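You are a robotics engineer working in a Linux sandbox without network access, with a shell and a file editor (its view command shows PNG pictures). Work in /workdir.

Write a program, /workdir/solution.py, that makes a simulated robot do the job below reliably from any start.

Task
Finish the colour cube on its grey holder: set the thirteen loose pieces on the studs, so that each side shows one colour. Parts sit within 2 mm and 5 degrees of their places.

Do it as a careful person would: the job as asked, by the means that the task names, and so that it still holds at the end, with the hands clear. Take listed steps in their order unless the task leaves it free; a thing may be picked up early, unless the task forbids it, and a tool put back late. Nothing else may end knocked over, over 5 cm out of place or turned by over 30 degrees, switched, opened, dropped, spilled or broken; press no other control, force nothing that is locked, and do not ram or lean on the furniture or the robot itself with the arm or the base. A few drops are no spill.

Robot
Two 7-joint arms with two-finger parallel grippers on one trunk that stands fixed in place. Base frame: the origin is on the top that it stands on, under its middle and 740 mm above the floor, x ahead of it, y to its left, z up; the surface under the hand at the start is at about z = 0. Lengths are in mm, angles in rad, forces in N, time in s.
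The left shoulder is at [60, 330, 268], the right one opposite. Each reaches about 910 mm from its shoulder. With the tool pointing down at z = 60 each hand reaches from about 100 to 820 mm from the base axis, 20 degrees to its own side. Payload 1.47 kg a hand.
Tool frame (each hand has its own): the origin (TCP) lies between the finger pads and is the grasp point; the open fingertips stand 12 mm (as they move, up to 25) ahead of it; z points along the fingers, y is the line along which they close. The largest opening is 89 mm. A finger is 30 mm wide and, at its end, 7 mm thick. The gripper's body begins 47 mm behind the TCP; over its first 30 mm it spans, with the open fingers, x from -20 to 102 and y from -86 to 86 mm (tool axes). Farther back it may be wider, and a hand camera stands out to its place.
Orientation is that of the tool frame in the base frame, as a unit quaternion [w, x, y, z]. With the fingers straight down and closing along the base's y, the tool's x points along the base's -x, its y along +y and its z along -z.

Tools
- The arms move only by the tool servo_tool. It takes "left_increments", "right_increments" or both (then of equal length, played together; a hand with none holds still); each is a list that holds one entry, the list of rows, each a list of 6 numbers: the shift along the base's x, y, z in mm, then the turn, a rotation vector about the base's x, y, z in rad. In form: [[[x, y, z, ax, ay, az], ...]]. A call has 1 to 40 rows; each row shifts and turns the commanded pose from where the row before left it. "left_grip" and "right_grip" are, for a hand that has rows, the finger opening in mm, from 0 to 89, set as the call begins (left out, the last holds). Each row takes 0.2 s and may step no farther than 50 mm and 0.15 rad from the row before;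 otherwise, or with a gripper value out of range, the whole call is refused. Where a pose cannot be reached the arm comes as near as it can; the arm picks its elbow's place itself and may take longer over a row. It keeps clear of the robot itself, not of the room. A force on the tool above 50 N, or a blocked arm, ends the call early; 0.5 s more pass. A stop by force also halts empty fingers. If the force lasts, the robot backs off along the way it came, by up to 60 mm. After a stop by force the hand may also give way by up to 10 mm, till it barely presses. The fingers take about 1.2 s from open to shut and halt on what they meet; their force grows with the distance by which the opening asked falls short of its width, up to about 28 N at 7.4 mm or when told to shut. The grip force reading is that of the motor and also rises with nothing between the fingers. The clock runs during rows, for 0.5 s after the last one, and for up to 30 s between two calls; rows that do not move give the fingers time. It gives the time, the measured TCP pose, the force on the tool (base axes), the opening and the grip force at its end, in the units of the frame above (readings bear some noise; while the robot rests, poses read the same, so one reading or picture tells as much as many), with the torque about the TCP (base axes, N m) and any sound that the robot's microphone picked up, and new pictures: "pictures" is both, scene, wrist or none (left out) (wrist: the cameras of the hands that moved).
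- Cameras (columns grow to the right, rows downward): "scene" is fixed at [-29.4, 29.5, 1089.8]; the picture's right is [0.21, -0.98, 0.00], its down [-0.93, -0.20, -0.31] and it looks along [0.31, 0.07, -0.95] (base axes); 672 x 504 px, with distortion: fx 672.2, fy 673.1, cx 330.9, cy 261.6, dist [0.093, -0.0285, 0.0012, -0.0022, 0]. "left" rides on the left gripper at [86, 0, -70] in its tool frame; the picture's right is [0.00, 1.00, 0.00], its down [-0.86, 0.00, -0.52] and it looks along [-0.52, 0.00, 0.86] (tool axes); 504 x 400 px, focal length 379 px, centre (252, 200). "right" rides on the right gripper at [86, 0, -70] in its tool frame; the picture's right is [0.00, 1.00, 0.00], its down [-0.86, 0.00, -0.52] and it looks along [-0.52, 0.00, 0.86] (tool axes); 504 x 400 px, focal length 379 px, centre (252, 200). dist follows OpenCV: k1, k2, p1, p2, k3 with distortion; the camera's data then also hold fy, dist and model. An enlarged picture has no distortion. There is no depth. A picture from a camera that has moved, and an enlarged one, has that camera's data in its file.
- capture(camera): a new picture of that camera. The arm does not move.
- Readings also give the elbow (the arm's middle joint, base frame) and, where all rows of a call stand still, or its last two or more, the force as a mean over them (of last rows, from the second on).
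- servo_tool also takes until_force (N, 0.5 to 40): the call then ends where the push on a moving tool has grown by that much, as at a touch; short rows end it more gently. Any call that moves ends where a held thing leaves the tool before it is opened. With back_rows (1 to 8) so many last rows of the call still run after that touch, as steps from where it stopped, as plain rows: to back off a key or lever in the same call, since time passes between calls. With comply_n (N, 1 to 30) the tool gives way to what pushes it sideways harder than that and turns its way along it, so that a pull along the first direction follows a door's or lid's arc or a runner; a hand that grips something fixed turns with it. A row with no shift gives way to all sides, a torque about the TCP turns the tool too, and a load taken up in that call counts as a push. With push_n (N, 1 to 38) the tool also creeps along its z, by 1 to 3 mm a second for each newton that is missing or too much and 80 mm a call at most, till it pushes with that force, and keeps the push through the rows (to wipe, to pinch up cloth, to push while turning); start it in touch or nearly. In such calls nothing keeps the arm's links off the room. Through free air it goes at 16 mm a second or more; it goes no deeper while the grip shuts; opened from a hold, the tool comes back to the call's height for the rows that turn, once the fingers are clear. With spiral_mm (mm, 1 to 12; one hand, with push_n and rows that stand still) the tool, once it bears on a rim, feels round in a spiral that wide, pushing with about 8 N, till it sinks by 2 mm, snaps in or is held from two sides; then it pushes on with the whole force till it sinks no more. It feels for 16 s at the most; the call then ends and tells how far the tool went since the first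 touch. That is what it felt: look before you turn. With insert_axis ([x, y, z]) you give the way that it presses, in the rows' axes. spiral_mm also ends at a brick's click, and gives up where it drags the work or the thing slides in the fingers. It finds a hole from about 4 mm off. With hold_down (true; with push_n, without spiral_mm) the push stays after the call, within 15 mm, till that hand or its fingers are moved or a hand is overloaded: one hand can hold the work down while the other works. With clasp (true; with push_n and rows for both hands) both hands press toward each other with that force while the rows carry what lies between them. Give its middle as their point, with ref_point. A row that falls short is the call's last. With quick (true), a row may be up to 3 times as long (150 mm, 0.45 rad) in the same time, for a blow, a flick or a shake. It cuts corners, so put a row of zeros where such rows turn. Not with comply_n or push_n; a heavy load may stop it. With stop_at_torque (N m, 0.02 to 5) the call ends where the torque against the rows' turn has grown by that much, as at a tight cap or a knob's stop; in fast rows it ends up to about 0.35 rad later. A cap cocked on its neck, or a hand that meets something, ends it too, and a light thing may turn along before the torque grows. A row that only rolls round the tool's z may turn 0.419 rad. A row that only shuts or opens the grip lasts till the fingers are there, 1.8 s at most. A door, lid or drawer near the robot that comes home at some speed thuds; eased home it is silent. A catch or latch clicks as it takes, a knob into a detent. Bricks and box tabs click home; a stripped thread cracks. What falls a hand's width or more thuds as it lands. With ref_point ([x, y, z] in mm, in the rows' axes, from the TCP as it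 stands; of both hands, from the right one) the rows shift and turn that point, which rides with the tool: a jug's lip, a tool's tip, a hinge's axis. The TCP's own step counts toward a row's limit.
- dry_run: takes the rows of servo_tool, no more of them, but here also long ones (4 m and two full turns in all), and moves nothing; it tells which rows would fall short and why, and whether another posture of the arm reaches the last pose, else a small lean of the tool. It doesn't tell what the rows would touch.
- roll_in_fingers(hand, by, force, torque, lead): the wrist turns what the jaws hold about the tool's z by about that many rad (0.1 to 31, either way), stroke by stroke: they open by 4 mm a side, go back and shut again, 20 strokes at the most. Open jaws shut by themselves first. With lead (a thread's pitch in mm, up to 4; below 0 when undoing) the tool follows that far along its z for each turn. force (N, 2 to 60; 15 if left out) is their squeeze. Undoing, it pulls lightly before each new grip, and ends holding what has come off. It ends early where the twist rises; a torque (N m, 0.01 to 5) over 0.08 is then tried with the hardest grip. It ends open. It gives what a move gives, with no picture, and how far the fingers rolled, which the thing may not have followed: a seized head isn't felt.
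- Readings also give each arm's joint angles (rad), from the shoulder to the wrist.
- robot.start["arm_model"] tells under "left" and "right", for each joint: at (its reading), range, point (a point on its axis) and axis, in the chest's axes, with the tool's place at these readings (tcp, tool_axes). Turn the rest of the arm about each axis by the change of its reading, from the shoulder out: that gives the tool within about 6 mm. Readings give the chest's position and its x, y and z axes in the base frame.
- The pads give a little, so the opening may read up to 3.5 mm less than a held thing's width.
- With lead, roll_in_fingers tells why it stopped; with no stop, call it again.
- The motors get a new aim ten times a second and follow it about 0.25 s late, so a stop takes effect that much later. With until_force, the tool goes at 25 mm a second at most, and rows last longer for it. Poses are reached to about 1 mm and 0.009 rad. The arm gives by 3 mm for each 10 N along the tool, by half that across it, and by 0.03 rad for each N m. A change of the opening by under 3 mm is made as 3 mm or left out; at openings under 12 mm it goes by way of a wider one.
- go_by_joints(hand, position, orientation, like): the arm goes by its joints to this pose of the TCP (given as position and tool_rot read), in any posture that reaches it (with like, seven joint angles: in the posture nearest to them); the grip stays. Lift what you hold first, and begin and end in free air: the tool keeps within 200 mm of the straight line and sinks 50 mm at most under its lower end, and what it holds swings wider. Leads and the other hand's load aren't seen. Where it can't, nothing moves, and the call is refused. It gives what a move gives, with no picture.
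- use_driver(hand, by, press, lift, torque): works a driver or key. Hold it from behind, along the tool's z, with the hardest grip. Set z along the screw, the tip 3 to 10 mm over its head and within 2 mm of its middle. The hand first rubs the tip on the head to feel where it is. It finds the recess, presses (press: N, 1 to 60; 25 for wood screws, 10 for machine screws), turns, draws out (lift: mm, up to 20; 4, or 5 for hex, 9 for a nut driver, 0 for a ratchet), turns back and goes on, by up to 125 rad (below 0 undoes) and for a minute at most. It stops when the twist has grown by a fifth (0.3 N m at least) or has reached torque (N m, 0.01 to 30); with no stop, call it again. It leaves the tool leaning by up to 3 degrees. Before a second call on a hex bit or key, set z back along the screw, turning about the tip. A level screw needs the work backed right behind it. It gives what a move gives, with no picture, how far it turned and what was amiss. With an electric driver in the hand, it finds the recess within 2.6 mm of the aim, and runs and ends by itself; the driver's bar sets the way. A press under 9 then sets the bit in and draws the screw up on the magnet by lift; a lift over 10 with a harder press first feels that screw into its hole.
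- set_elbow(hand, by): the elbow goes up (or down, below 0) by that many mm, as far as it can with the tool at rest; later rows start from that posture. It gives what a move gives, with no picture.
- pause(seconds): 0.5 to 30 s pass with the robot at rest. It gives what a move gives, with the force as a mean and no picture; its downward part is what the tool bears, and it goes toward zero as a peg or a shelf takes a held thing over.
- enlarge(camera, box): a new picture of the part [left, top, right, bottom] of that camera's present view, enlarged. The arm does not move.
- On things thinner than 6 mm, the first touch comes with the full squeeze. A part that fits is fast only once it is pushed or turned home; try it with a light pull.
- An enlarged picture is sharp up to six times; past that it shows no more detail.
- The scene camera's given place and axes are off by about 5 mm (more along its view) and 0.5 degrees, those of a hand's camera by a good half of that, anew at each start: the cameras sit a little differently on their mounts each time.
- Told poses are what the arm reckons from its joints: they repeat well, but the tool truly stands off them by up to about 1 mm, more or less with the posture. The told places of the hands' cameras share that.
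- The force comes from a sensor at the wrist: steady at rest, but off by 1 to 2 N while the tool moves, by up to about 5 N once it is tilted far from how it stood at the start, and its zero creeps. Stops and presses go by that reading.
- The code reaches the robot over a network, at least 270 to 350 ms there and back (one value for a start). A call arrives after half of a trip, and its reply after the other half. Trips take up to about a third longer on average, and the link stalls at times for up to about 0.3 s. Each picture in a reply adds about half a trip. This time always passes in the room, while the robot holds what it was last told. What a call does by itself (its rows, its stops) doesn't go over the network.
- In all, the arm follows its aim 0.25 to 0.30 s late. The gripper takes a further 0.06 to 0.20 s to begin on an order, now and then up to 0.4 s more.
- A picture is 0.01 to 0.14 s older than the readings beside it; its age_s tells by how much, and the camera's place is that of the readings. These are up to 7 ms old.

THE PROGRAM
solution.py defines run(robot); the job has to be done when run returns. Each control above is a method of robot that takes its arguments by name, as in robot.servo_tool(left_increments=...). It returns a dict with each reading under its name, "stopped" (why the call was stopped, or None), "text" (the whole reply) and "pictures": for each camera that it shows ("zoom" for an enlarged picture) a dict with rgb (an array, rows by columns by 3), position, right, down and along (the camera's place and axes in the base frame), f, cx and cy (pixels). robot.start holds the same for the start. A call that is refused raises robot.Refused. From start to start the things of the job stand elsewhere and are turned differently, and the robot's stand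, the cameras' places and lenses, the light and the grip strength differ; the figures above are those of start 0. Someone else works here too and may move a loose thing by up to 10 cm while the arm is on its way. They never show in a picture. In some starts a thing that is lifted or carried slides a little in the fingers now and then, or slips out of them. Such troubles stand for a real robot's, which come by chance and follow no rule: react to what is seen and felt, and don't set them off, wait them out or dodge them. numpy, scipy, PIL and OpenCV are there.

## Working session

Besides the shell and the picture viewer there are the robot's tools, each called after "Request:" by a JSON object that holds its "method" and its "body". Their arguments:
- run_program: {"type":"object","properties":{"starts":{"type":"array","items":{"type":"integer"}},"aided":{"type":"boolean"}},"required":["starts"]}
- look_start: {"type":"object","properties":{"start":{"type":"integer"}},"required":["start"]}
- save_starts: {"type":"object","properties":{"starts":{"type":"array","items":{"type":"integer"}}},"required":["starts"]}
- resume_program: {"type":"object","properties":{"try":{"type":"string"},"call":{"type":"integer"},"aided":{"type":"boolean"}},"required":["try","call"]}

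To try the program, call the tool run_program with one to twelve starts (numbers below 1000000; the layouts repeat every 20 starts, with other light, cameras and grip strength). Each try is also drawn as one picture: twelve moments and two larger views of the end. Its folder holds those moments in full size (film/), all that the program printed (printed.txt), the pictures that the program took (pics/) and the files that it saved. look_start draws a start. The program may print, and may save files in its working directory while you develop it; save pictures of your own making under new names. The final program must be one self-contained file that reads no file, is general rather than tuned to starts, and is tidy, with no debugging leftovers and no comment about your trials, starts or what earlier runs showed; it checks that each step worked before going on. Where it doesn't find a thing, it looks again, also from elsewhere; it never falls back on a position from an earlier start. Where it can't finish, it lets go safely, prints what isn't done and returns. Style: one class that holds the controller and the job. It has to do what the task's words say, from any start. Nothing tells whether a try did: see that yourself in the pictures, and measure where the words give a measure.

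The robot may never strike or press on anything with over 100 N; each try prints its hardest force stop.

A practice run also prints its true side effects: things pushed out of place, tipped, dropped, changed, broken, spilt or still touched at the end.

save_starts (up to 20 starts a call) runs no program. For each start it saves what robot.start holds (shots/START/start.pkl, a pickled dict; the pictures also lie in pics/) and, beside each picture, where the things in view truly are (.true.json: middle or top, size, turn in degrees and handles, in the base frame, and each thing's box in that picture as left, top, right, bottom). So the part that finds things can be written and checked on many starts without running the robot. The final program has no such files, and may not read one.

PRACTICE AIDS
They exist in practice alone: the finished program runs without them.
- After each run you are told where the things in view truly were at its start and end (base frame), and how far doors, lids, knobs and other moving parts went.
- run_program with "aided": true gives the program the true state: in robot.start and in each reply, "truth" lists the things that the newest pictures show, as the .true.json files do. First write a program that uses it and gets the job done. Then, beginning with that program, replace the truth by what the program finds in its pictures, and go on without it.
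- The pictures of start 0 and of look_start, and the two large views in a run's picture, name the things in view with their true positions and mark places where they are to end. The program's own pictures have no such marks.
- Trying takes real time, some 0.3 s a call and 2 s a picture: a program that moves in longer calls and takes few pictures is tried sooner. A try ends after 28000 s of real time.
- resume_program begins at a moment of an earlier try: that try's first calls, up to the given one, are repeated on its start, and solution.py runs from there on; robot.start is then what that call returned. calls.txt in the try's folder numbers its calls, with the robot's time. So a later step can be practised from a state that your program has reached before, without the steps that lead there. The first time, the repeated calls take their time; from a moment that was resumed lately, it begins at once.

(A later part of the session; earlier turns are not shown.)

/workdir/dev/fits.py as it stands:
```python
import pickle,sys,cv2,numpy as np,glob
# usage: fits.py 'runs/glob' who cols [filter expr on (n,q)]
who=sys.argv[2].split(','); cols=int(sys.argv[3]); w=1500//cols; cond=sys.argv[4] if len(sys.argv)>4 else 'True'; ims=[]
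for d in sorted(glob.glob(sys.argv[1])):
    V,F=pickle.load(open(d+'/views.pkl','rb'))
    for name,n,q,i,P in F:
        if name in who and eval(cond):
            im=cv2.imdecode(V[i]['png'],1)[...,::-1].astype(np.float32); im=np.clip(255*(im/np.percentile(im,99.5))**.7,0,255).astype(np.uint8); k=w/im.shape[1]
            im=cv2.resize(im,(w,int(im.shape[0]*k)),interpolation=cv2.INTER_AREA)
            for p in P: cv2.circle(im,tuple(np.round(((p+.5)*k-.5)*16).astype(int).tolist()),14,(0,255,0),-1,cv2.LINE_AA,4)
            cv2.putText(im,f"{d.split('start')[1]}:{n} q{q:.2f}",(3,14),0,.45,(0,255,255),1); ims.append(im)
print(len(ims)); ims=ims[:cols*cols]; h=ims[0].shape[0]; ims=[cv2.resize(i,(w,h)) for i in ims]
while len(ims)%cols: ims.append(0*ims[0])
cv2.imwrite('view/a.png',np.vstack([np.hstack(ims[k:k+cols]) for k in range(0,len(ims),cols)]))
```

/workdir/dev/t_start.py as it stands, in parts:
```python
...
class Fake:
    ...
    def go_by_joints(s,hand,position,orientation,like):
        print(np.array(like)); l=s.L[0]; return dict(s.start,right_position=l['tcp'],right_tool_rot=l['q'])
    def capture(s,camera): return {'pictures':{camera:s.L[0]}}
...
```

View /workdir/view/a.png

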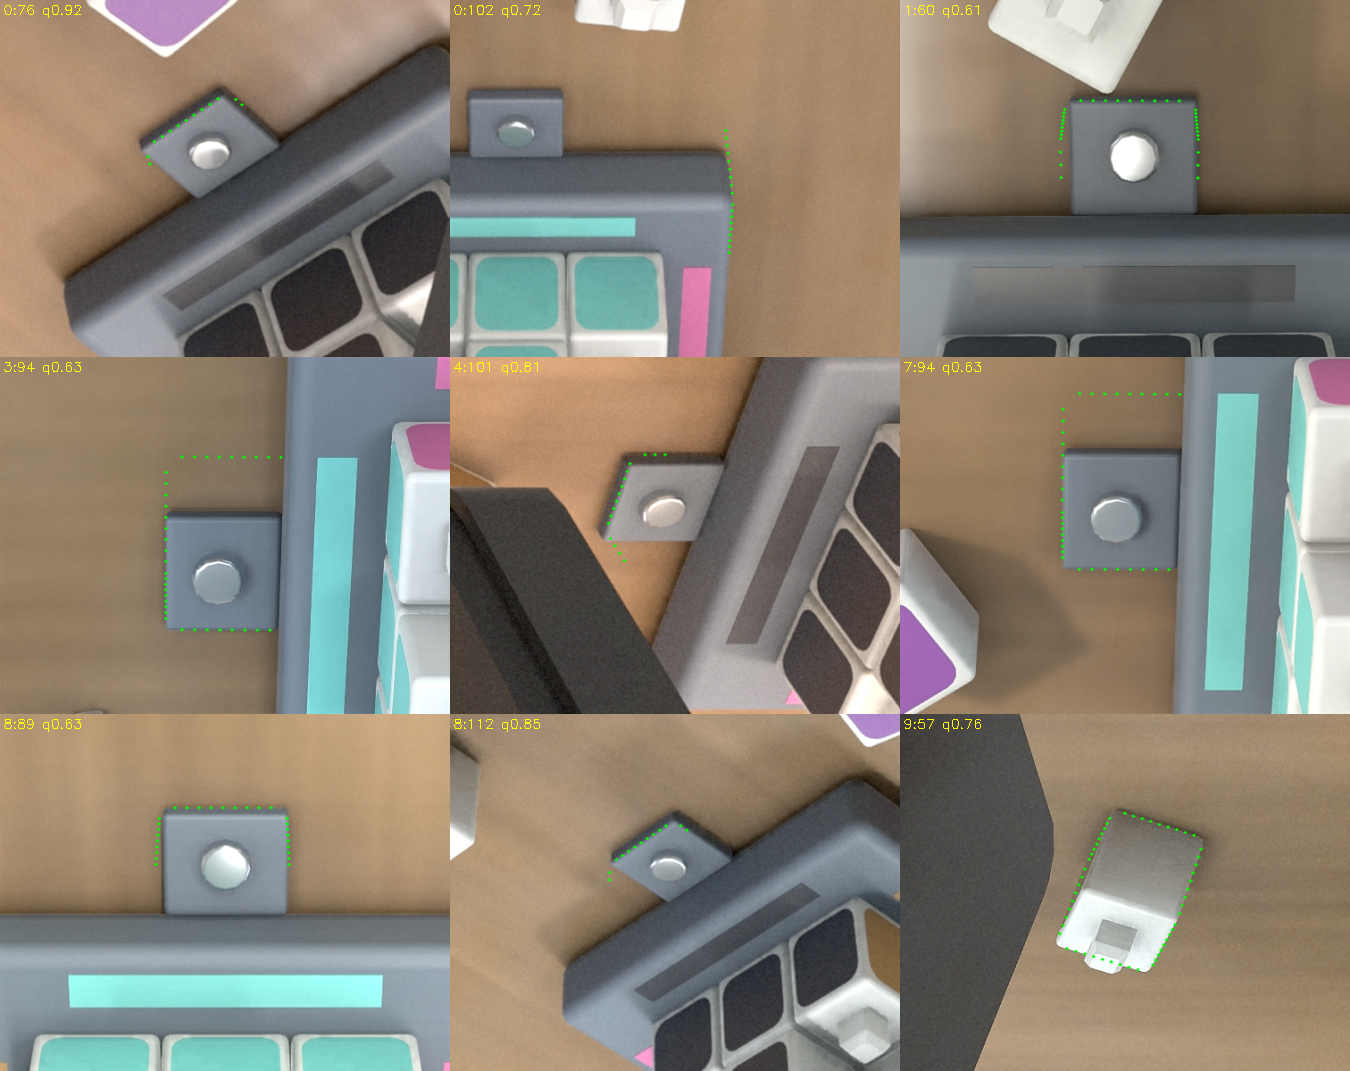

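View /workdir/start0/pics/000_scene.png

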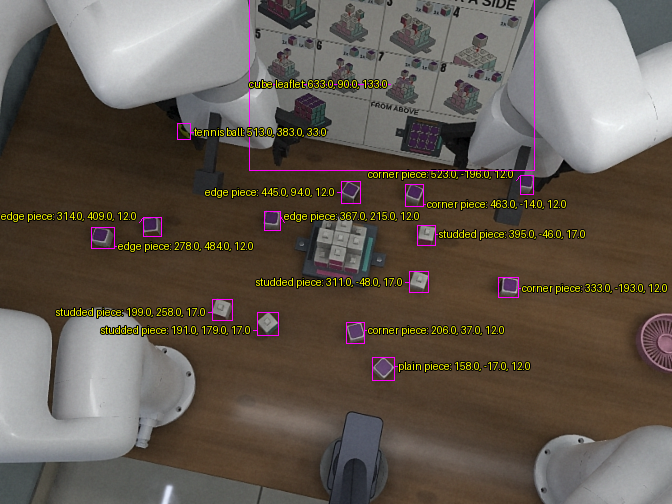

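```bash
cd /workdir && awk -F'[][ ]' '$2>=258 && $2<=266' runs/010_start5/trace.txt | cut -c1-220; echo; awk -F'[][ ]' '$2>=299 && $2<=307' runs/010_start3/trace.txt | cut -c1-220; echo; awk -F'[][ ]' '$2>=513 && $2<=521' runs/010_start1/trace.txt | cut -c1-260; grep -n "STOP" runs/010_start*/trace.txt | cut -c1-220
```

```text
[258 426]    grip/pick/fill left [472.9, 166.5, 41.5] o 24.3 F [0.1, 0.3, 0.5] J3 0.08 J7 -0.7  
[258 426] pick ((0, -1, 2), 'left', 3, None) [475.1 168.   42. ] True
[259 429]    move/place/fill left [337.5, -37.0, 141.0] o 24.3 F [0.3, 0.3, 0.0] J3 0.37 J7 -0.63  
[260 429]    fit look_in_hand q 0.98 [337.1 -37.3 111.8] d [ 0.7  0.4 -0.8] [-0.2 -0.8  0.2]
[260 429] inhand (0, -1, 2) 3 (array([ 0.2,  0.4, -0.8]), -0.8) 0.98 edge [  0.5   1.  -29. ] yaw -90.0 tilt 0
[261 431]    move/place/fill left [337.8, -36.5, 138.2] o 24.3 F [0.3, 0.3, -0.1] J3 0.37 J7 -0.63  
[262 433]    move/place/fill left [338.3, -36.4, 119.9] o 24.3 F [0.1, 0.2, -0.1] J3 0.37 J7 -0.61  
[263 434]    move/place/fill left [338.5, -34.2, 120.5] o 24.3 F [0.1, -0.1, -0.1] J3 0.37 J7 -0.62  
[264 436]    move/place/fill left [338.5, -34.5, 118.0] o 24.3 F [0.2, 0.1, 0.4] J3 0.37 J7 -0.61 stopped in row 6 (left hand): the force on the tool changed by as much as was asked; the commanded pose now lies on the ro
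[264 436] place (0, -1, 2) False
[265 438]    move/set_down/fill left [338.1, -34.5, 145.1] o 24.3 F [0.1, 0.2, -0.2] J3 0.38 J7 -0.64  

[299 526]    grip/pick/fill right [384.0, -177.3, 41.8] o 24.3 F [0.4, 0.0, 0.3] J3 0.19 J7 -0.48  
[299 526] pick ((0, 1, 2), 'right', 1, None) [ 384.2 -176.9   41.6] True
[300 529]    move/place/fill right [336.8, 17.3, 141.3] o 24.3 F [0.1, -0.4, -0.3] J3 0.41 J7 -0.67  
[301 529]    fit look_in_hand q 0.94 [336.7  18.1 111.9] d [-0.4 -0.1  0.4] [ 0.3 -0.4 -0.1]
[301 529] inhand (0, 1, 2) 1 (array([ 0.6, -0.1, -0.6]), -0.4) 0.94 edge [  1.2   0.7 -29.3] yaw -90.0 tilt 0
[302 531]    move/place/fill right [337.6, 16.4, 140.2] o 24.3 F [0.2, -0.3, -0.1] J3 0.41 J7 -0.67  
[303 533]    move/place/fill right [337.7, 16.3, 120.7] o 24.3 F [0.5, -0.1, 0.0] J3 0.4 J7 -0.65  
[304 534]    move/place/fill right [338.0, 14.5, 120.8] o 24.3 F [0.1, -0.2, 0.0] J3 0.4 J7 -0.66  
[305 536]    move/place/fill right [337.7, 14.6, 117.5] o 24.3 F [-0.2, -0.2, 0.5] J3 0.4 J7 -0.65 stopped in row 7 (right hand): the force on the tool changed by as much as was asked; the commanded pose now lies on the 
[305 536] place (0, 1, 2) False
[306 538]    move/set_down/fill right [337.6, 14.7, 144.9] o 24.3 F [0.2, -0.1, -0.2] J3 0.41 J7 -0.68  

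[513 867]   examine [ 203.5 -201.5   11.6] [ 202.4 -200.5   11.9] ..,..,,..,UUUUUU 0.81 plai [-0.4  1.5  0.1] yaw 145.0 tilt 0
[514 869]    move/pick/fill left [192.0, -194.3, 55.6] o 34.9 F [0.0, 0.4, 0.4] J3 0.29 J7 1.42  ['hardest press of base, trunk or arm so far: 57 N', 'stops so far: 3']
[515 870]    move/pick/fill left [199.0, -198.1, 35.1] o 34.9 F [0.0, 0.4, 0.6] J3 0.25 J7 1.46  ['hardest press of base, trunk or arm so far: 57 N', 'stops so far: 3']
[516 873]    grip/pick/fill left [199.1, -197.9, 35.0] o 24.5 F [0.2, 0.5, 0.6] J3 0.25 J7 1.46  ['hardest press of base, trunk or arm so far: 57 N', 'stops so far: 3']
[516 873] pick (None, 'left', 3, (0.35, 0.35)) [ 200.4 -199.3   33.7] True
[517 874]    move/set_down/fill left [198.9, -198.1, 145.3] o 24.5 F [0.2, 0.1, 0.4] J3 0.4 J7 1.18  ['hardest press of base, trunk or arm so far: 57 N', 'stops so far: 3']
[519 880]    move/set_down/fill left [352.0, 148.7, 142.1] o 24.5 F [0.1, -0.1, 0.4] J3 -0.08 J7 0.29 stopped in row 18 (left hand): the arm was blocked (forearm on something outside); the commanded pose is now the measured one ['the left forearm leant on some
[519 880] STOP ['move', 'set_down', 'fill'] [352.0, 148.7, 142.1] stopped in row 18 (left hand): the arm was blocked (forearm on somethi
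[521 883]    move/set_down/fill left [376.3, 194.8, 59.4] o 24.5 F [0.3, 0.1, 0.7] J3 0.51 J7 1.44  ['hardest press of base, trunk or arm so far: 57 N', 'stops so far: 4']
runs/010_start1/trace.txt:88:[97 151] STOP ['swing', 'survey', 'fill'] [296.6, 221.8, 327.9] stopped (left hand): the arm was blocked (forearm on something outside
runs/010_start1/trace.txt:217:[225 351] STOP ['swing', 'survey', 'fill'] [184.4, 49.4, 277.0] stopped (left hand): the arm was blocked (forearm on something outside
runs/010_start1/trace.txt:219:[226 353] STOP ['swing', 'survey', 'fill'] [180.2, 48.5, 278.2] stopped (left hand): the arm was blocked (forearm on something outside
runs/010_start1/trace.txt:512:[519 880] STOP ['move', 'set_down', 'fill'] [352.0, 148.7, 142.1] stopped in row 18 (left hand): the arm was blocked (forearm on somethi
runs/010_start3/trace.txt:221:[215 363] STOP ['move', 'place', 'fill'] [308.2, 191.6, 123.5] stopped in row 11 (left hand): the held thing left the tool; the comma
runs/010_start9/trace.txt:299:[309 464] STOP ['move', 'set_down', 'fill'] [409.7, -345.1, 144.5] stopped in row 9 (right hand): the held thing left the tool; the comma
```

```bash
cd /workdir && for s in 3 5; do grep -E "move/place|inhand|\] place" runs/010_start$s/trace.txt | python3 -c "
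import sys,re
L=[l.strip() for l in sys.stdin]
for i,l in enumerate(L):
    if '] place' in l:
        k=i-1 if 'False' in l else i-2
        print(l, '|', re.sub(r'J3.*?J7 \S+','',L[k])[:150])
"; done
```

```text
[125 190] place (1, 1, 1) True | [123 187]    move/place/fill left [363.3, 16.3, 93.1] o 24.3 F [1.6, -0.6, 0.0]  stopped in row 6 (left hand): the force on the tool changed by as muc
[141 219] place (1, -1, 1) True | [139 215]    move/place/fill left [363.8, -34.4, 93.2] o 24.3 F [0.0, -1.2, 0.3]  stopped in row 8 (left hand): the force on the tool changed by as mu
[157 242] place (-1, -1, 1) False | [157 242] inhand (-1, -1, 1) 0 (array([ 6.6,  0.6, -4.6]), 6.5) 0.69 stud [  0.5   0.3 -27.1] yaw -90.0 tilt 0
[177 279] place (-1, -1, 1) False | [177 279] inhand (-1, -1, 1) 1 (array([-0.1, -0.3,  5.5]), 11.1) 0.69 stud [  1.1   0.5 -25.2] yaw -90.0 tilt 0
[204 336] place (-1, -1, 1) True | [202 333]    move/place/fill right [313.7, -35.0, 92.8] o 24.3 F [0.0, -0.4, 0.3]  stopped in row 6 (right hand): the force on the tool changed by as 
[215 363] place (-1, 1, 1) False | [215 363]    move/place/fill left [308.2, 191.6, 123.5] o 10.4 F [-0.1, -0.1, 0.4]  stopped in row 11 (left hand): the held thing left the tool; the c
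[239 407] place (-1, 1, 1) True | [237 404]    move/place/fill left [314.2, 14.7, 93.1] o 24.3 F [-0.3, 0.2, 0.6]  stopped in row 9 (left hand): the force on the tool changed by as muc
[258 450] place (0, 0, 2) True | [256 447]    move/place/fill right [337.8, -9.7, 109.9] o 24.3 F [1.3, 0.5, 0.5] 
[275 482] place (1, 0, 2) True | [273 478]    move/place/fill right [363.1, -11.0, 117.6] o 24.3 F [0.1, -0.3, 0.4]  stopped in row 7 (right hand): the force on the tool changed by as
[291 512] place (-1, 0, 2) True | [289 509]    move/place/fill right [313.2, -9.7, 117.1] o 24.3 F [0.4, -0.2, 0.0]  stopped in row 7 (right hand): the force on the tool changed by as 
[305 536] place (0, 1, 2) False | [305 536]    move/place/fill right [337.7, 14.6, 117.5] o 24.3 F [-0.2, -0.2, 0.5]  stopped in row 7 (right hand): the force on the tool changed by as
[326 574] place (0, 1, 2) True | [324 571]    move/place/fill right [337.9, 15.2, 117.5] o 24.3 F [0.3, 0.1, 0.6]  stopped in row 8 (right hand): the force on the tool changed by as m
[119 179] place (1, 1, 1) True | [117 175]    move/place/fill left [364.5, 15.8, 93.1] o 24.3 F [0.5, 0.5, 0.9]  stopped in row 8 (left hand): the force on the tool changed by as much
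[148 224] place (1, -1, 1) True | [146 221]    move/place/fill left [363.3, -35.3, 93.3] o 24.3 F [1.2, 0.2, 0.6]  stopped in row 5 (left hand): the force on the tool changed by as muc
[165 255] place (-1, -1, 1) True | [163 252]    move/place/fill left [313.8, -35.1, 93.3] o 24.3 F [-0.2, -1.2, 0.8]  stopped in row 8 (left hand): the force on the tool changed by as m
[181 285] place (-1, 1, 1) True | [179 281]    move/place/fill left [313.2, 13.8, 93.2] o 24.3 F [-0.3, 0.3, 0.3]  stopped in row 6 (left hand): the force on the tool changed by as muc
[198 323] place (0, 0, 2) True | [196 319]    move/place/fill left [337.6, -12.0, 115.7] o 24.3 F [1.6, 0.4, 0.9]  stopped in row 10 (left hand): the force on the tool changed by as m
[214 350] place (1, 0, 2) True | [212 346]    move/place/fill left [362.3, -9.6, 117.6] o 24.3 F [1.6, 0.2, 0.7]  stopped in row 9 (left hand): the force on the tool changed by as muc
[230 377] place (-1, 0, 2) True | [228 374]    move/place/fill left [315.2, -10.3, 117.0] o 24.3 F [0.3, 0.6, 0.5]  stopped in row 9 (left hand): the force on the tool changed by as mu
[248 410] place (0, 1, 2) True | [246 406]    move/place/fill right [338.4, 14.8, 118.1] o 24.3 F [-0.2, -0.2, 0.7]  stopped in row 9 (right hand): the force on the tool changed by as
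[264 436] place (0, -1, 2) False | [264 436]    move/place/fill left [338.5, -34.5, 118.0] o 24.3 F [0.2, 0.1, 0.4]  stopped in row 6 (left hand): the force on the tool changed by as mu
[285 475] place (0, -1, 2) True | [283 472]    move/place/fill left [339.4, -35.0, 117.8] o 24.3 F [0.0, 0.4, 0.5]  stopped in row 7 (left hand): the force on the tool changed by as mu
[303 512] place (1, 1, 2) True | [301 509]    move/place/fill right [364.2, 15.4, 118.0] o 24.3 F [0.0, -0.7, 0.5]  stopped in row 9 (right hand): the force on the tool changed by as 
[319 540] place (1, -1, 2) True | [317 536]    move/place/fill right [364.3, -34.8, 118.1] o 24.3 F [0.0, -0.4, 0.7]  stopped in row 8 (right hand): the force on the tool changed by as
[337 576] place (-1, -1, 2) True | [335 572]    move/place/fill left [314.1, -36.4, 118.0] o 24.3 F [0.3, 0.2, 1.0]  stopped in row 8 (left hand): the force on the tool changed by as mu
[354 605] place (-1, 1, 2) True | [352 602]    move/place/fill left [315.3, 14.6, 117.8] o 24.3 F [0.0, 0.4, 0.4]  stopped in row 7 (left hand): the force on the tool changed by as muc
```

```bash
cd /workdir && ls runs/010_start1 runs/010_start1/film | head -40; sed -n '80,92p;212,222p;508,514p' runs/010_start1/trace.txt | cut -c1-420; head -c 600 runs/010_start1/calls.txt; cat shots/1/*scene*.true.json 2>/dev/null | head -c 300; ls shots/1 shots/1/pics
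```

```text
runs/010_start1:
calls.txt
film
film.png
pics
printed.txt
solution.py
trace.txt
views.pkl

runs/010_start1/film:
00_0s.png
01_57s.png
02_100s.png
03_166s.png
04_234s.png
05_366s.png
06_511s.png
07_740s.png
08_867s.png
09_1071s.png
10_1251s.png
11_1465s.png
[90 138] observed 14 known 7 of 13 chance 1.75
[91 143]    swing/survey/fill right [419.3, -189.9, 280.1] o 88.7 F [0.0, 0.4, 0.2] J3 0.0 J7 -0.41  
[93 143]   examine [ 198.8 -198.1   11.9] [ 200.5 -199.8   11.7] ..,.,,..,UUUU 1.0 plai [1.5 0.8 0.3] yaw 145.0 tilt 0
[94 143]   examine [ 173.1 -421.5   12.3] [ 174.3 -422.7   12.2] TT,,,PP,... 0.91 stud [0.7 0.7 4.8] yaw 75.0 tilt 0
[95 143]   examine [ 345.5 -465.9   12.2] [ 346.8 -466.8   12.1] KK,.,,,UU 0.96 edge [-0.8  0.8 -0.1] yaw -174.0 tilt 0
[95 143] observed 14 known 7 of 13 chance 1.35
[96 148]    swing/park/use right [339.6, -329.6, 359.9] o 88.7 F [-0.4, 0.7, 0.3] J3 0.0 J7 0.01  
[97 151]    swing/survey/fill left [296.6, 221.8, 327.9] o 88.7 F [0.3, 0.1, 0.5] J3 0.05 J7 -0.92 stopped (left hand): the arm was blocked (forearm on something outside); the commanded pose is now the measured one ['the left forearm leant on something, up to 63 N', 'hardest press of base, trunk or arm so far: 41 N', 'stops so far: 1']
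[97 151] STOP ['swing', 'survey', 'fill'] [296.6, 221.8, 327.9] stopped (left hand): the arm was blocked (forearm on something outside
[98 153]    swing/survey/fill left [180.5, -30.5, 280.2] o 88.7 F [0.1, -0.1, 0.4] J3 0.02 J7 -1.11  ['hardest press of base, trunk or arm so far: 41 N', 'stops so far: 1']
[100 153]   examine [250.1  87.8  11.6] [250.3  87.5  11.6] K,,..,..,.... 0.98 stud [-1.3  0.5  5.4] yaw -123.0 tilt 0
[101 153]   examine [329.4 -10.9  11.3] [332.7 -11.4  11.2] TT,BB,.,..,...... 1.0 stud [-2.7  0.4  5.8] yaw 61.0 tilt 0
[102 153]   examine [337.7 265.8  11.9] [342.  265.2  11.6] ,.,BBB,KK,.... 0.94 stud [-2.  -0.2  5.4] yaw 178.0 tilt 0
[222 345]    move/set_down/fill left [407.0, 97.9, 79.8] o 35.2 F [0.3, 0.1, 0.4] J3 -0.14 J7 -0.02  ['hardest press of base, trunk or arm so far: 41 N', 'stops so far: 1']
[223 345]   examine [404.  100.   12.4] [403.9 100.1  12.2] ,,,.,. 1.0 stud [-1.9 -0.1  4.8] yaw -34.0 tilt 0
[223 345] set_down [407.   97.9  79.8] True
[224 347]    move/swing/survey left [407.4, 97.9, 210.4] o 35.2 F [-0.1, 0.1, 1.0] J3 -0.13 J7 0.01  ['hardest press of base, trunk or arm so far: 41 N', 'stops so far: 1']
[225 351]    swing/survey/fill left [184.4, 49.4, 277.0] o 35.2 F [0.0, 0.5, 0.8] J3 0.0 J7 -1.95 stopped (left hand): the arm was blocked (forearm on something outside); the commanded pose is now the measured one ['the left forearm leant on something, up to 50 N', 'hardest press of base, trunk or arm so far: 46 N', 'stops so far: 2']
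[225 351] STOP ['swing', 'survey', 'fill'] [184.4, 49.4, 277.0] stopped (left hand): the arm was blocked (forearm on something outside
[226 353]    swing/survey/fill left [180.2, 48.5, 278.2] o 35.2 F [0.1, 0.2, 0.9] J3 0.02 J7 -1.2 stopped (left hand): the arm was blocked (forearm on something outside); the commanded pose is now the measured one ['the left forearm leant on something, up to 58 N', 'hardest press of base, trunk or arm so far: 57 N', 'stops so far: 3']
[226 353] STOP ['swing', 'survey', 'fill'] [180.2, 48.5, 278.2] stopped (left hand): the arm was blocked (forearm on something outside
[227 355]    swing/survey/fill left [180.7, -30.6, 280.0] o 35.2 F [0.3, 0.2, 0.8] J3 0.01 J7 -1.9  ['the left forearm leant on something, up to 5 N', 'hardest press of base, trunk or arm so far: 57 N', 'stops so far: 3']
[228 358]    grip/survey/fill left [180.7, -30.6, 280.0] o 88.7 F [0.1, 0.2, 0.6] J3 0.01 J7 -1.9  ['hardest press of base, trunk or arm so far: 57 N', 'stops so far: 3']
[230 358]   examine [332.7 -11.4  11.2] [332.5 -11.7  11.2] TT,BBB,.,..,....... 1.0 stud [-2.5  0.7  5.8] yaw 61.0 tilt 0
[516 873]    grip/pick/fill left [199.1, -197.9, 35.0] o 24.5 F [0.2, 0.5, 0.6] J3 0.25 J7 1.46  ['hardest press of base, trunk or arm so far: 57 N', 'stops so far: 3']
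[516 873] pick (None, 'left', 3, (0.35, 0.35)) [ 200.4 -199.3   33.7] True
[517 874]    move/set_down/fill left [198.9, -198.1, 145.3] o 24.5 F [0.2, 0.1, 0.4] J3 0.4 J7 1.18  ['hardest press of base, trunk or arm so far: 57 N', 'stops so far: 3']
[519 880]    move/set_down/fill left [352.0, 148.7, 142.1] o 24.5 F [0.1, -0.1, 0.4] J3 -0.08 J7 0.29 stopped in row 18 (left hand): the arm was blocked (forearm on something outside); the commanded pose is now the measured one ['the left forearm leant on something, up to 49 N', 'hardest press of base, trunk or arm so far: 57 N', 'stops so far: 4']
[519 880] STOP ['move', 'set_down', 'fill'] [352.0, 148.7, 142.1] stopped in row 18 (left hand): the arm was blocked (forearm on somethi
[521 883]    move/set_down/fill left [376.3, 194.8, 59.4] o 24.5 F [0.3, 0.1, 0.7] J3 0.51 J7 1.44  ['hardest press of base, trunk or arm so far: 57 N', 'stops so far: 4']
[522 888]    move/set_down/fill left [376.3, 194.7, 35.2] o 24.5 F [0.3, 0.1, 0.6] J3 0.58 J7 1.76 stopped in row 18 (left hand): the force on the tool changed by as much as was asked; the commanded pose now lies on the row's line, as far along as the tool got ['hardest press of base, trunk or arm so far: 57 N', 'stops so far: 4']
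1 3.6 s go_by_joints
2 7.4 s go_by_joints
3 9.4 s go_by_joints
4 9.8 s capture
5 15.3 s dry_run
6 19.0 s servo_tool
7 19.3 s enlarge
8 19.9 s dry_run
9 23.5 s servo_tool
10 23.9 s enlarge
11 24.5 s dry_run
12 28.3 s servo_tool
13 28.6 s enlarge
14 29.2 s dry_run
15 32.9 s servo_tool
16 33.2 s enlarge
17 33.8 s dry_run
18 41.9 s servo_tool
19 42.2 s enlarge
20 42.8 s dry_run
21 48.7 s servo_tool
22 49.0 s enlarge
23 51.3 s go_by_joints
24 51.6 s dry_run
25 57.5 s servo_tool
26 57.8 s enlarge
27 58.4 s dry_run
28 62.1 s servo_tool
29 62.4 s enlarge
30 63.0 s dry_run
31 66.7 s servo_tool
32 67.0 shots/1:
pics
start.pkl

shots/1/pics:
000_left.json
000_left.png
000_left.true.json
000_right.json
000_right.png
000_right.true.json
000_scene.json
000_scene.png
000_scene.true.json
```

```bash
cd /workdir && python3 dev/fits.py 'runs/010_start3' look_in_hand 4
```

```text
11
```

View /workdir/view/a.png

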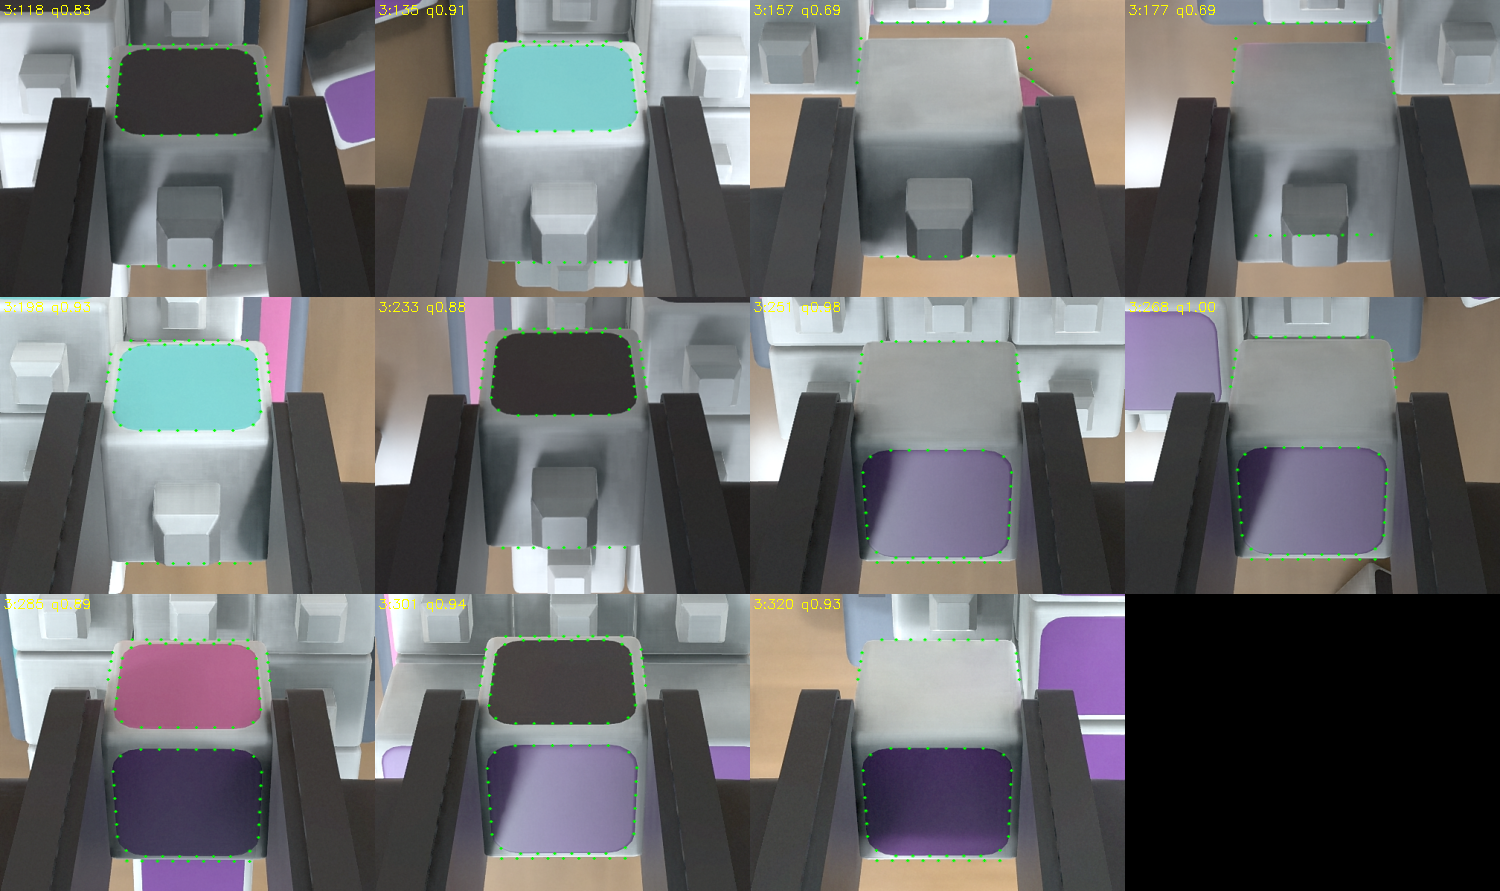

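```bash
cd /workdir && python3 - <<'E'
import cv2,numpy as np,json
a=cv2.imread('runs/010_start1/film/08_867s.png'); b=cv2.imread('runs/010_start1/film/05_366s.png'); c=cv2.imread('shots/1/pics/000_scene.png'); print(a.shape,c.shape)
h=600
ims=[cv2.resize(i,(int(i.shape[1]*h/i.shape[0]),h)) for i in (a,c)]
cv2.imwrite('view/a.png',np.hstack(ims))
for t in json.load(open('shots/1/pics/000_scene.true.json')): 
    if 'piece' not in t['name']: print(t)
import pickle
S=pickle.load(open('shots/1/start.pkl','rb'))
print({k:v for k,v in S.items() if k not in('pictures','text','truth')})
E
```

```text
(400, 640, 3) (504, 672, 3)Traceback (most recent call last):
  File "<stdin>", line 7, in <module>
TypeError: string indices must be integers, not 'str'
```

View /workdir/view/a.png

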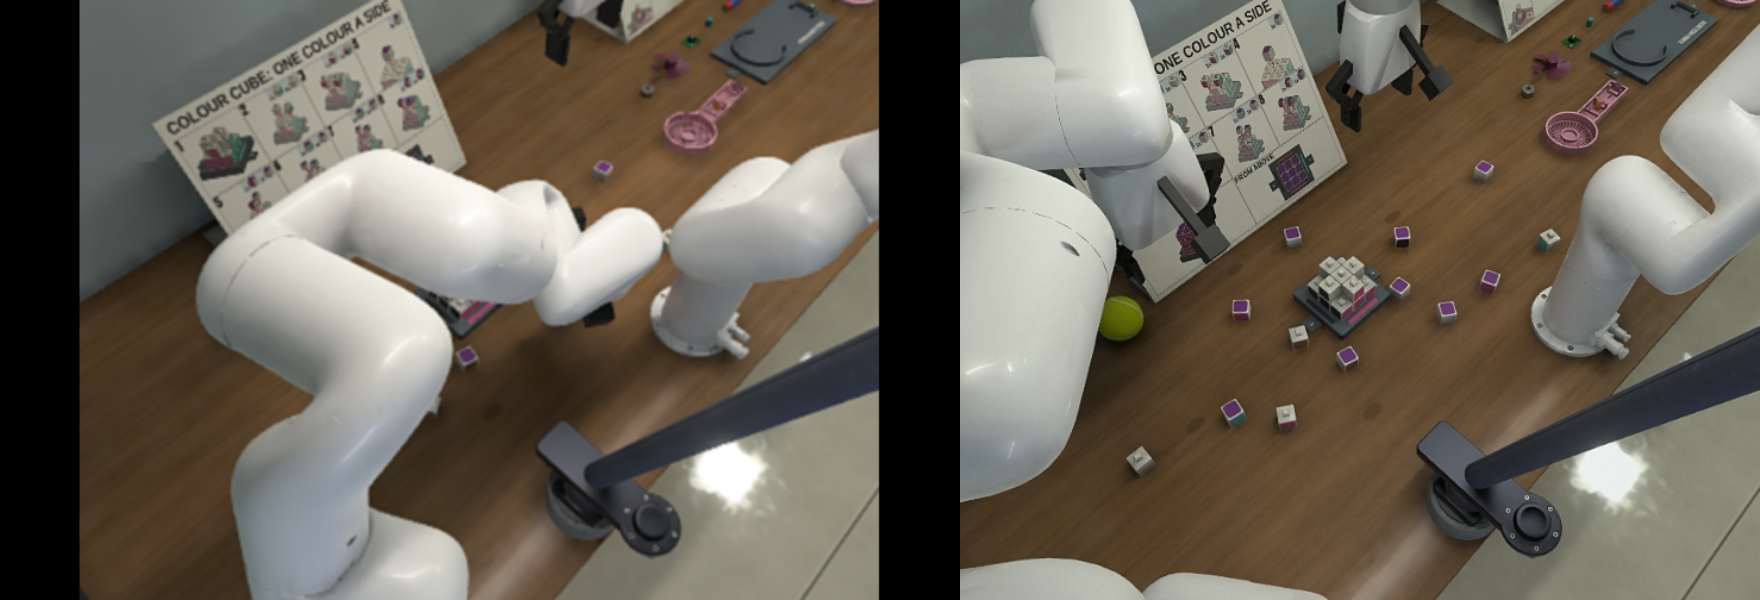

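```bash
cd /workdir && python3 - <<'E'
import pickle,numpy as np,json
np.set_printoptions(precision=2,suppress=True,linewidth=200)
for s in range(20):
    S=pickle.load(open(f'shots/{s}/start.pkl','rb')); p=S['pictures']['scene']
    T=json.load(open(f'shots/{s}/pics/000_scene.true.json'))
    if s==0: print(type(T), list(T)[:5] if isinstance(T,dict) else '')
    things=T['things'] if isinstance(T,dict) and 'things' in T else T
    print(s,np.array(p['position']),np.array(p['along']),'Lsh',np.array(S['arm_model']['left']['point'][0]),'Lel',S['left_elbow'], S['chest position'])
S=pickle.load(open('shots/1/start.pkl','rb'))
print(S['arm_model']['left']); print(S['text'][:1500])
print(json.load(open('shots/1/pics/000_scene.true.json')).keys())
E
grep -n "" runs/010_start1/calls.txt | sed -n '95,99p;223,228p'
```

```text
<class 'dict'> ['time_s', 'things']
0 [ -29.4   29.5 1089.8] [ 0.31  0.07 -0.95] Lsh [ 60. 330.   0.] Lel [42.1, 510.0, 503.9] [-0.2, 0.1, 268.1]
1 [-83.6 297.7 895.9] [ 0.37 -0.37 -0.85] Lsh [ 60. 330.   0.] Lel [43.0, 378.2, 561.1] [0.0, -0.1, 267.8]
2 [-150.3  -52.3 1323.9] [ 0.34  0.12 -0.93] Lsh [ 60. 330.   0.] Lel [-5.9, 246.0, 545.9] [0.1, 0.0, 268.1]
3 [-132.2 -395.8  825.3] [ 0.46  0.51 -0.73] Lsh [ 60. 330.   0.] Lel [6.0, 404.9, 550.9] [0.1, -0.1, 268.0]
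4 [ -125.  -1108.3   860. ] [ 0.32  0.76 -0.57] Lsh [ 60. 330.   0.] Lel [131.0, 282.0, 552.9] [0.0, -0.1, 268.1]
5 [-156.5  400.3  783. ] [ 0.52 -0.48 -0.7 ] Lsh [ 60. 330.   0.] Lel [79.9, 467.0, 532.2] [-0.1, -0.0, 268.1]
6 [  36.4 -637.4  632.6] [ 0.34  0.71 -0.62] Lsh [ 60. 330.   0.] Lel [49.1, 492.0, 518.0] [0.0, 0.1, 268.0]
7 [-275.  -500.1  794.5] [ 0.51  0.58 -0.63] Lsh [ 60. 330.   0.] Lel [19.0, 379.9, 559.0] [0.1, -0.0, 268.1]
8 [ -350.5 -1345.3   643.7] [ 0.44  0.84 -0.32] Lsh [ 60. 330.   0.] Lel [-7.9, 441.1, 536.2] [0.0, 0.1, 268.0]
9 [-224.3  316.7  810.5] [ 0.45 -0.54 -0.71] Lsh [ 60. 330.   0.] Lel [66.9, 315.7, 564.9] [0.0, 0.0, 268.1]
10 [ -92.2 -107.1 1002.4] [ 0.33  0.13 -0.94] Lsh [ 60. 330.   0.] Lel [124.9, 544.1, 465.0] [0.1, 0.2, 267.9]
11 [-201.  -520.5  774.1] [ 0.49  0.6  -0.63] Lsh [ 60. 330.   0.] Lel [37.9, 376.0, 560.9] [-0.0, 0.1, 267.9]
12 [  87.4 -128.1 1008.8] [ 0.29  0.09 -0.95] Lsh [ 60. 330.   0.] Lel [19.9, 386.9, 557.1] [0.0, 0.2, 268.0]
13 [ 113.4 -707.3  716.5] [ 0.29  0.67 -0.68] Lsh [ 60. 330.   0.] Lel [64.9, 380.0, 561.0] [-0.0, 0.1, 268.1]
14 [-208.  -434.4  791.6] [ 0.55  0.46 -0.7 ] Lsh [ 60. 330.   0.] Lel [35.9, 349.0, 564.1] [0.1, -0.0, 268.2]
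15 [-150.6  305.2  910.9] [ 0.47 -0.34 -0.81] Lsh [ 60. 330.   0.] Lel [27.0, 373.1, 561.0] [0.0, -0.1, 268.0]
16 [  84.2  331.2 1005.1] [ 0.13 -0.33 -0.94] Lsh [ 60. 330.   0.] Lel [-13.1, 458.0, 527.0] [-0.3, 0.2, 268.1]
17 [   8.4 -206.2 1022. ] [ 0.25  0.1  -0.96] Lsh [ 60. 330.   0.] Lel [35.0, 348.2, 564.0] [0.0, 0.2, 267.9]
18 [-151.7 -414.5  882.9] [ 0.44  0.34 -0.83] Lsh [ 60. 330.   0.] Lel [31.0, 374.0, 561.1] [-0.1, 0.1, 267.8]
19 [-118.9  460.5  903.8] [ 0.3  -0.49 -0.82] Lsh [ 60. 330.   0.] Lel [71.0, 509.0, 505.1] [0.1, -0.0, 268.0]
{'at': [0.94265, -0.33353, -0.28571, 2.12721, -0.09442, 1.33448, -2.44503], 'range': [[-3.05433, 3.05433], [-2.02458, 2.05949], [-3.05433, 3.05433], [-0.05236, 3.15905], [-3.05433, 3.05433], [-1.65806, 3.10669], [-3.05433, 3.05433]], 'point': [[60.0, 330.0, 0.0], [60.0, 330.0, 0.0], [3.6, 407.6, 276.9], [43.6, 377.8, 293.4], [318.1, 158.9, 288.8], [318.1, 158.9, 288.8], [376.6, 110.1, 192.0]], 'axis': [[0.0, 0.0, -1.0], [0.8092, 0.5876, 0.0], [0.1924, -0.2649, -0.9449], [0.6199, 0.7792, -0.0923], [-0.7476, 0.6222, 0.2323], [0.6396, 0.7687, -0.0005], [-0.0011, 0.0016, 1.0]], 'slides': [False, False, False, False, False, False, False], 'tcp': [376.8, 109.9, 42.2], 'tool_axes': [[-1.0, -0.0026, -0.0011], [-0.0026, 1.0, -0.0016], [0.0011, -0.0016, -1.0]]}
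t: 0.0
left_position: [376.9, 110.1, 310.2]
left_tool_rot: [0.001, -0.002, 1.0, -0.001]
left_force: [0.0, 0.0, 0.0]
left_torque: [0.0, 0.0, 0.0]
left_opening: 88.7
left_gripper_force: 0.1
left_joint angles: [0.942, -0.333, -0.286, 2.128, -0.094, 1.335, -2.445]
left_elbow: [43.0, 378.2, 561.1]
right_position: [397.0, -237.9, 277.9]
right_tool_rot: [0.0, 0.0, 1.0, 0.0]
right_force: [0.0, 0.0, 0.0]
right_torque: [0.0, 0.0, 0.0]
right_opening: 88.7
right_gripper_force: 0.0
right_joint angles: [1.285, -0.679, -0.791, 2.293, -0.471, 1.388, -2.429]
right_elbow: [52.0, -489.9, 519.1]
chest position: [0.0, -0.1, 267.8]
chest axes: [[1.0, 0.0004, 0.0], [-0.0004, 1.0, 0.0], [0.0, 0.0, 1.0]]
dict_keys(['time_s', 'things'])
95:95 144.8 s enlarge
96:96 147.6 s go_by_joints
97:97 150.7 s go_by_joints
98:98 153.1 s go_by_joints
99:99 153.4 s capture
223:223 345.0 s enlarge
224:224 347.2 s servo_tool
225:225 350.6 s go_by_joints
226:226 353.1 s go_by_joints
227:227 355.2 s go_by_joints
228:228 357.9 s servo_tool
```

```bash
cd /workdir && cat > solution.py <<'E'
import numpy as np
from scipy.spatial.transform import Rotation as R
def run(robot):
    s=robot.start
    print({k:v for k,v in s.items() if k.startswith('left_')})
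    robot.capture(camera='scene')
    def look(pos,target,hand='right'):
        a=np.array(target,float)-pos; a/=np.linalg.norm(a)
        r=np.cross(a,[0,0,1.]); r/=np.linalg.norm(r); d=np.cross(a,r)
        C=np.array([r,d,a]).T; L=np.array([[0,1,0],[-0.857,0,-0.515],[-0.515,0,0.857]]).T
        T=C@L.T; x,y,z,w=R.from_matrix(T).as_quat()
        try:
            robot.go_by_joints(hand=hand,position=list(map(float,pos)),orientation=[float(v) for v in (w,x,y,z)])
            robot.capture(camera=hand)
        except robot.Refused as e: print(e)
    look(np.array([450,-330,560.]),[100,350,560])
    look(np.array([250,-330,700.]),[100,350,560])
E
```

```text
(no output)
```

Request:
{"method": "resume_program", "body": {"try": "010_start1", "call": 97, "aided": true}}

```text
start 1: the program ran to its end; ended at 155 s after 4 calls; force stops 0; side effects: none; picture: runs/011_start1/film.png
truly, at the start (base frame, mm): studded piece middle [340.0, 265.0, 17.0], turned 178.0 degrees; studded piece middle [330.0, -11.0, 17.0], turned 61.0 degrees; studded piece middle [175.0, -422.0, 17.0], turned 75.0 degrees; studded piece middle [249.0, 88.0, 17.0], turned -123.0 degrees; plain piece middle [202.0, -199.0, 12.0], turned 145.0 degrees; edge piece middle [252.0, -36.0, 12.0], turned 75.0 degrees; edge piece middle [428.0, 18.0, 12.0], turned -134.0 degrees; edge piece middle [346.0, -466.0, 12.0], turned -174.0 degrees; edge piece middle [476.0, -132.0, 12.0], turned 59.0 degrees; corner piece middle [349.0, -259.0, 12.0], turned -40.0 degrees; corner piece middle [306.0, 136.0, 12.0], turned 169.0 degrees; corner piece middle [282.0, -180.0, 12.0], turned 5.0 degrees; corner piece middle [191.0, -291.0, 12.0], turned -159.0 degrees; tennis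 ball middle [532.0, 159.0, 33.0], turned 108.0 degrees; cube leaflet middle [633.0, -110.0, 133.0], turned -90.0 degrees
truly, at the end (base frame, mm): studded piece middle [340.0, 265.0, 17.0], turned 178.0 degrees; studded piece middle [330.0, -11.0, 17.0], turned 61.0 degrees; studded piece middle [249.0, 88.0, 17.0], turned -123.0 degrees; plain piece middle [202.0, -199.0, 12.0], turned 145.0 degrees; edge piece middle [252.0, -36.0, 12.0], turned 75.0 degrees; edge piece middle [428.0, 18.0, 12.0], turned -134.0 degrees; edge piece middle [346.0, -466.0, 12.0], turned -174.0 degrees; edge piece middle [476.0, -132.0, 12.0], turned 59.0 degrees; corner piece middle [349.0, -259.0, 12.0], turned -40.0 degrees; corner piece middle [306.0, 136.0, 12.0], turned 169.0 degrees; corner piece middle [282.0, -180.0, 12.0], turned 5.0 degrees; corner piece middle [191.0, -291.0, 12.0], turned -159.0 degrees; tennis ball middle [532.0, 159.0, 33.0], turned 108.0 degrees
{'left_position': [296.7, 221.7, 327.8], 'left_tool_rot': [-0.004, 0.792, -0.61, 0.0], 'left_force': [0.3, 0.1, 0.5], 'left_torque': [-0.02, 0.06, 0.0], 'left_opening': 88.7, 'left_gripper_force': 0.0, 'left_joint angles': [0.36, -0.756, 0.051, 2.384, 0.026, 1.511, -0.918], 'left_elbow': [-92.9, 385.0, 517.0]}
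it found no way there; nothing moved
```

```bash
cd /workdir && ls runs/011_start1/pics runs/011_start1/film && python3 - <<'E'
import cv2,numpy as np,glob
fs=sorted(glob.glob('runs/011_start1/pics/*.png')); print(fs)
ims=[cv2.imread(f) for f in fs[-2:]]
h=600
cv2.imwrite('view/a.png',np.hstack([cv2.resize(i,(int(i.shape[1]*h/i.shape[0]),h)) for i in ims]))
E
```

```text
runs/011_start1/film:
00_0s.png
01_15s.png
02_29s.png
03_42s.png
04_57s.png
05_71s.png
06_85s.png
07_100s.png
08_112s.png
09_129s.png
10_148s.png
11_155s.png

runs/011_start1/pics:
119_scene.json
119_scene.png
122_right.json
122_right.png
['runs/011_start1/pics/119_scene.png', 'runs/011_start1/pics/122_right.png']
```

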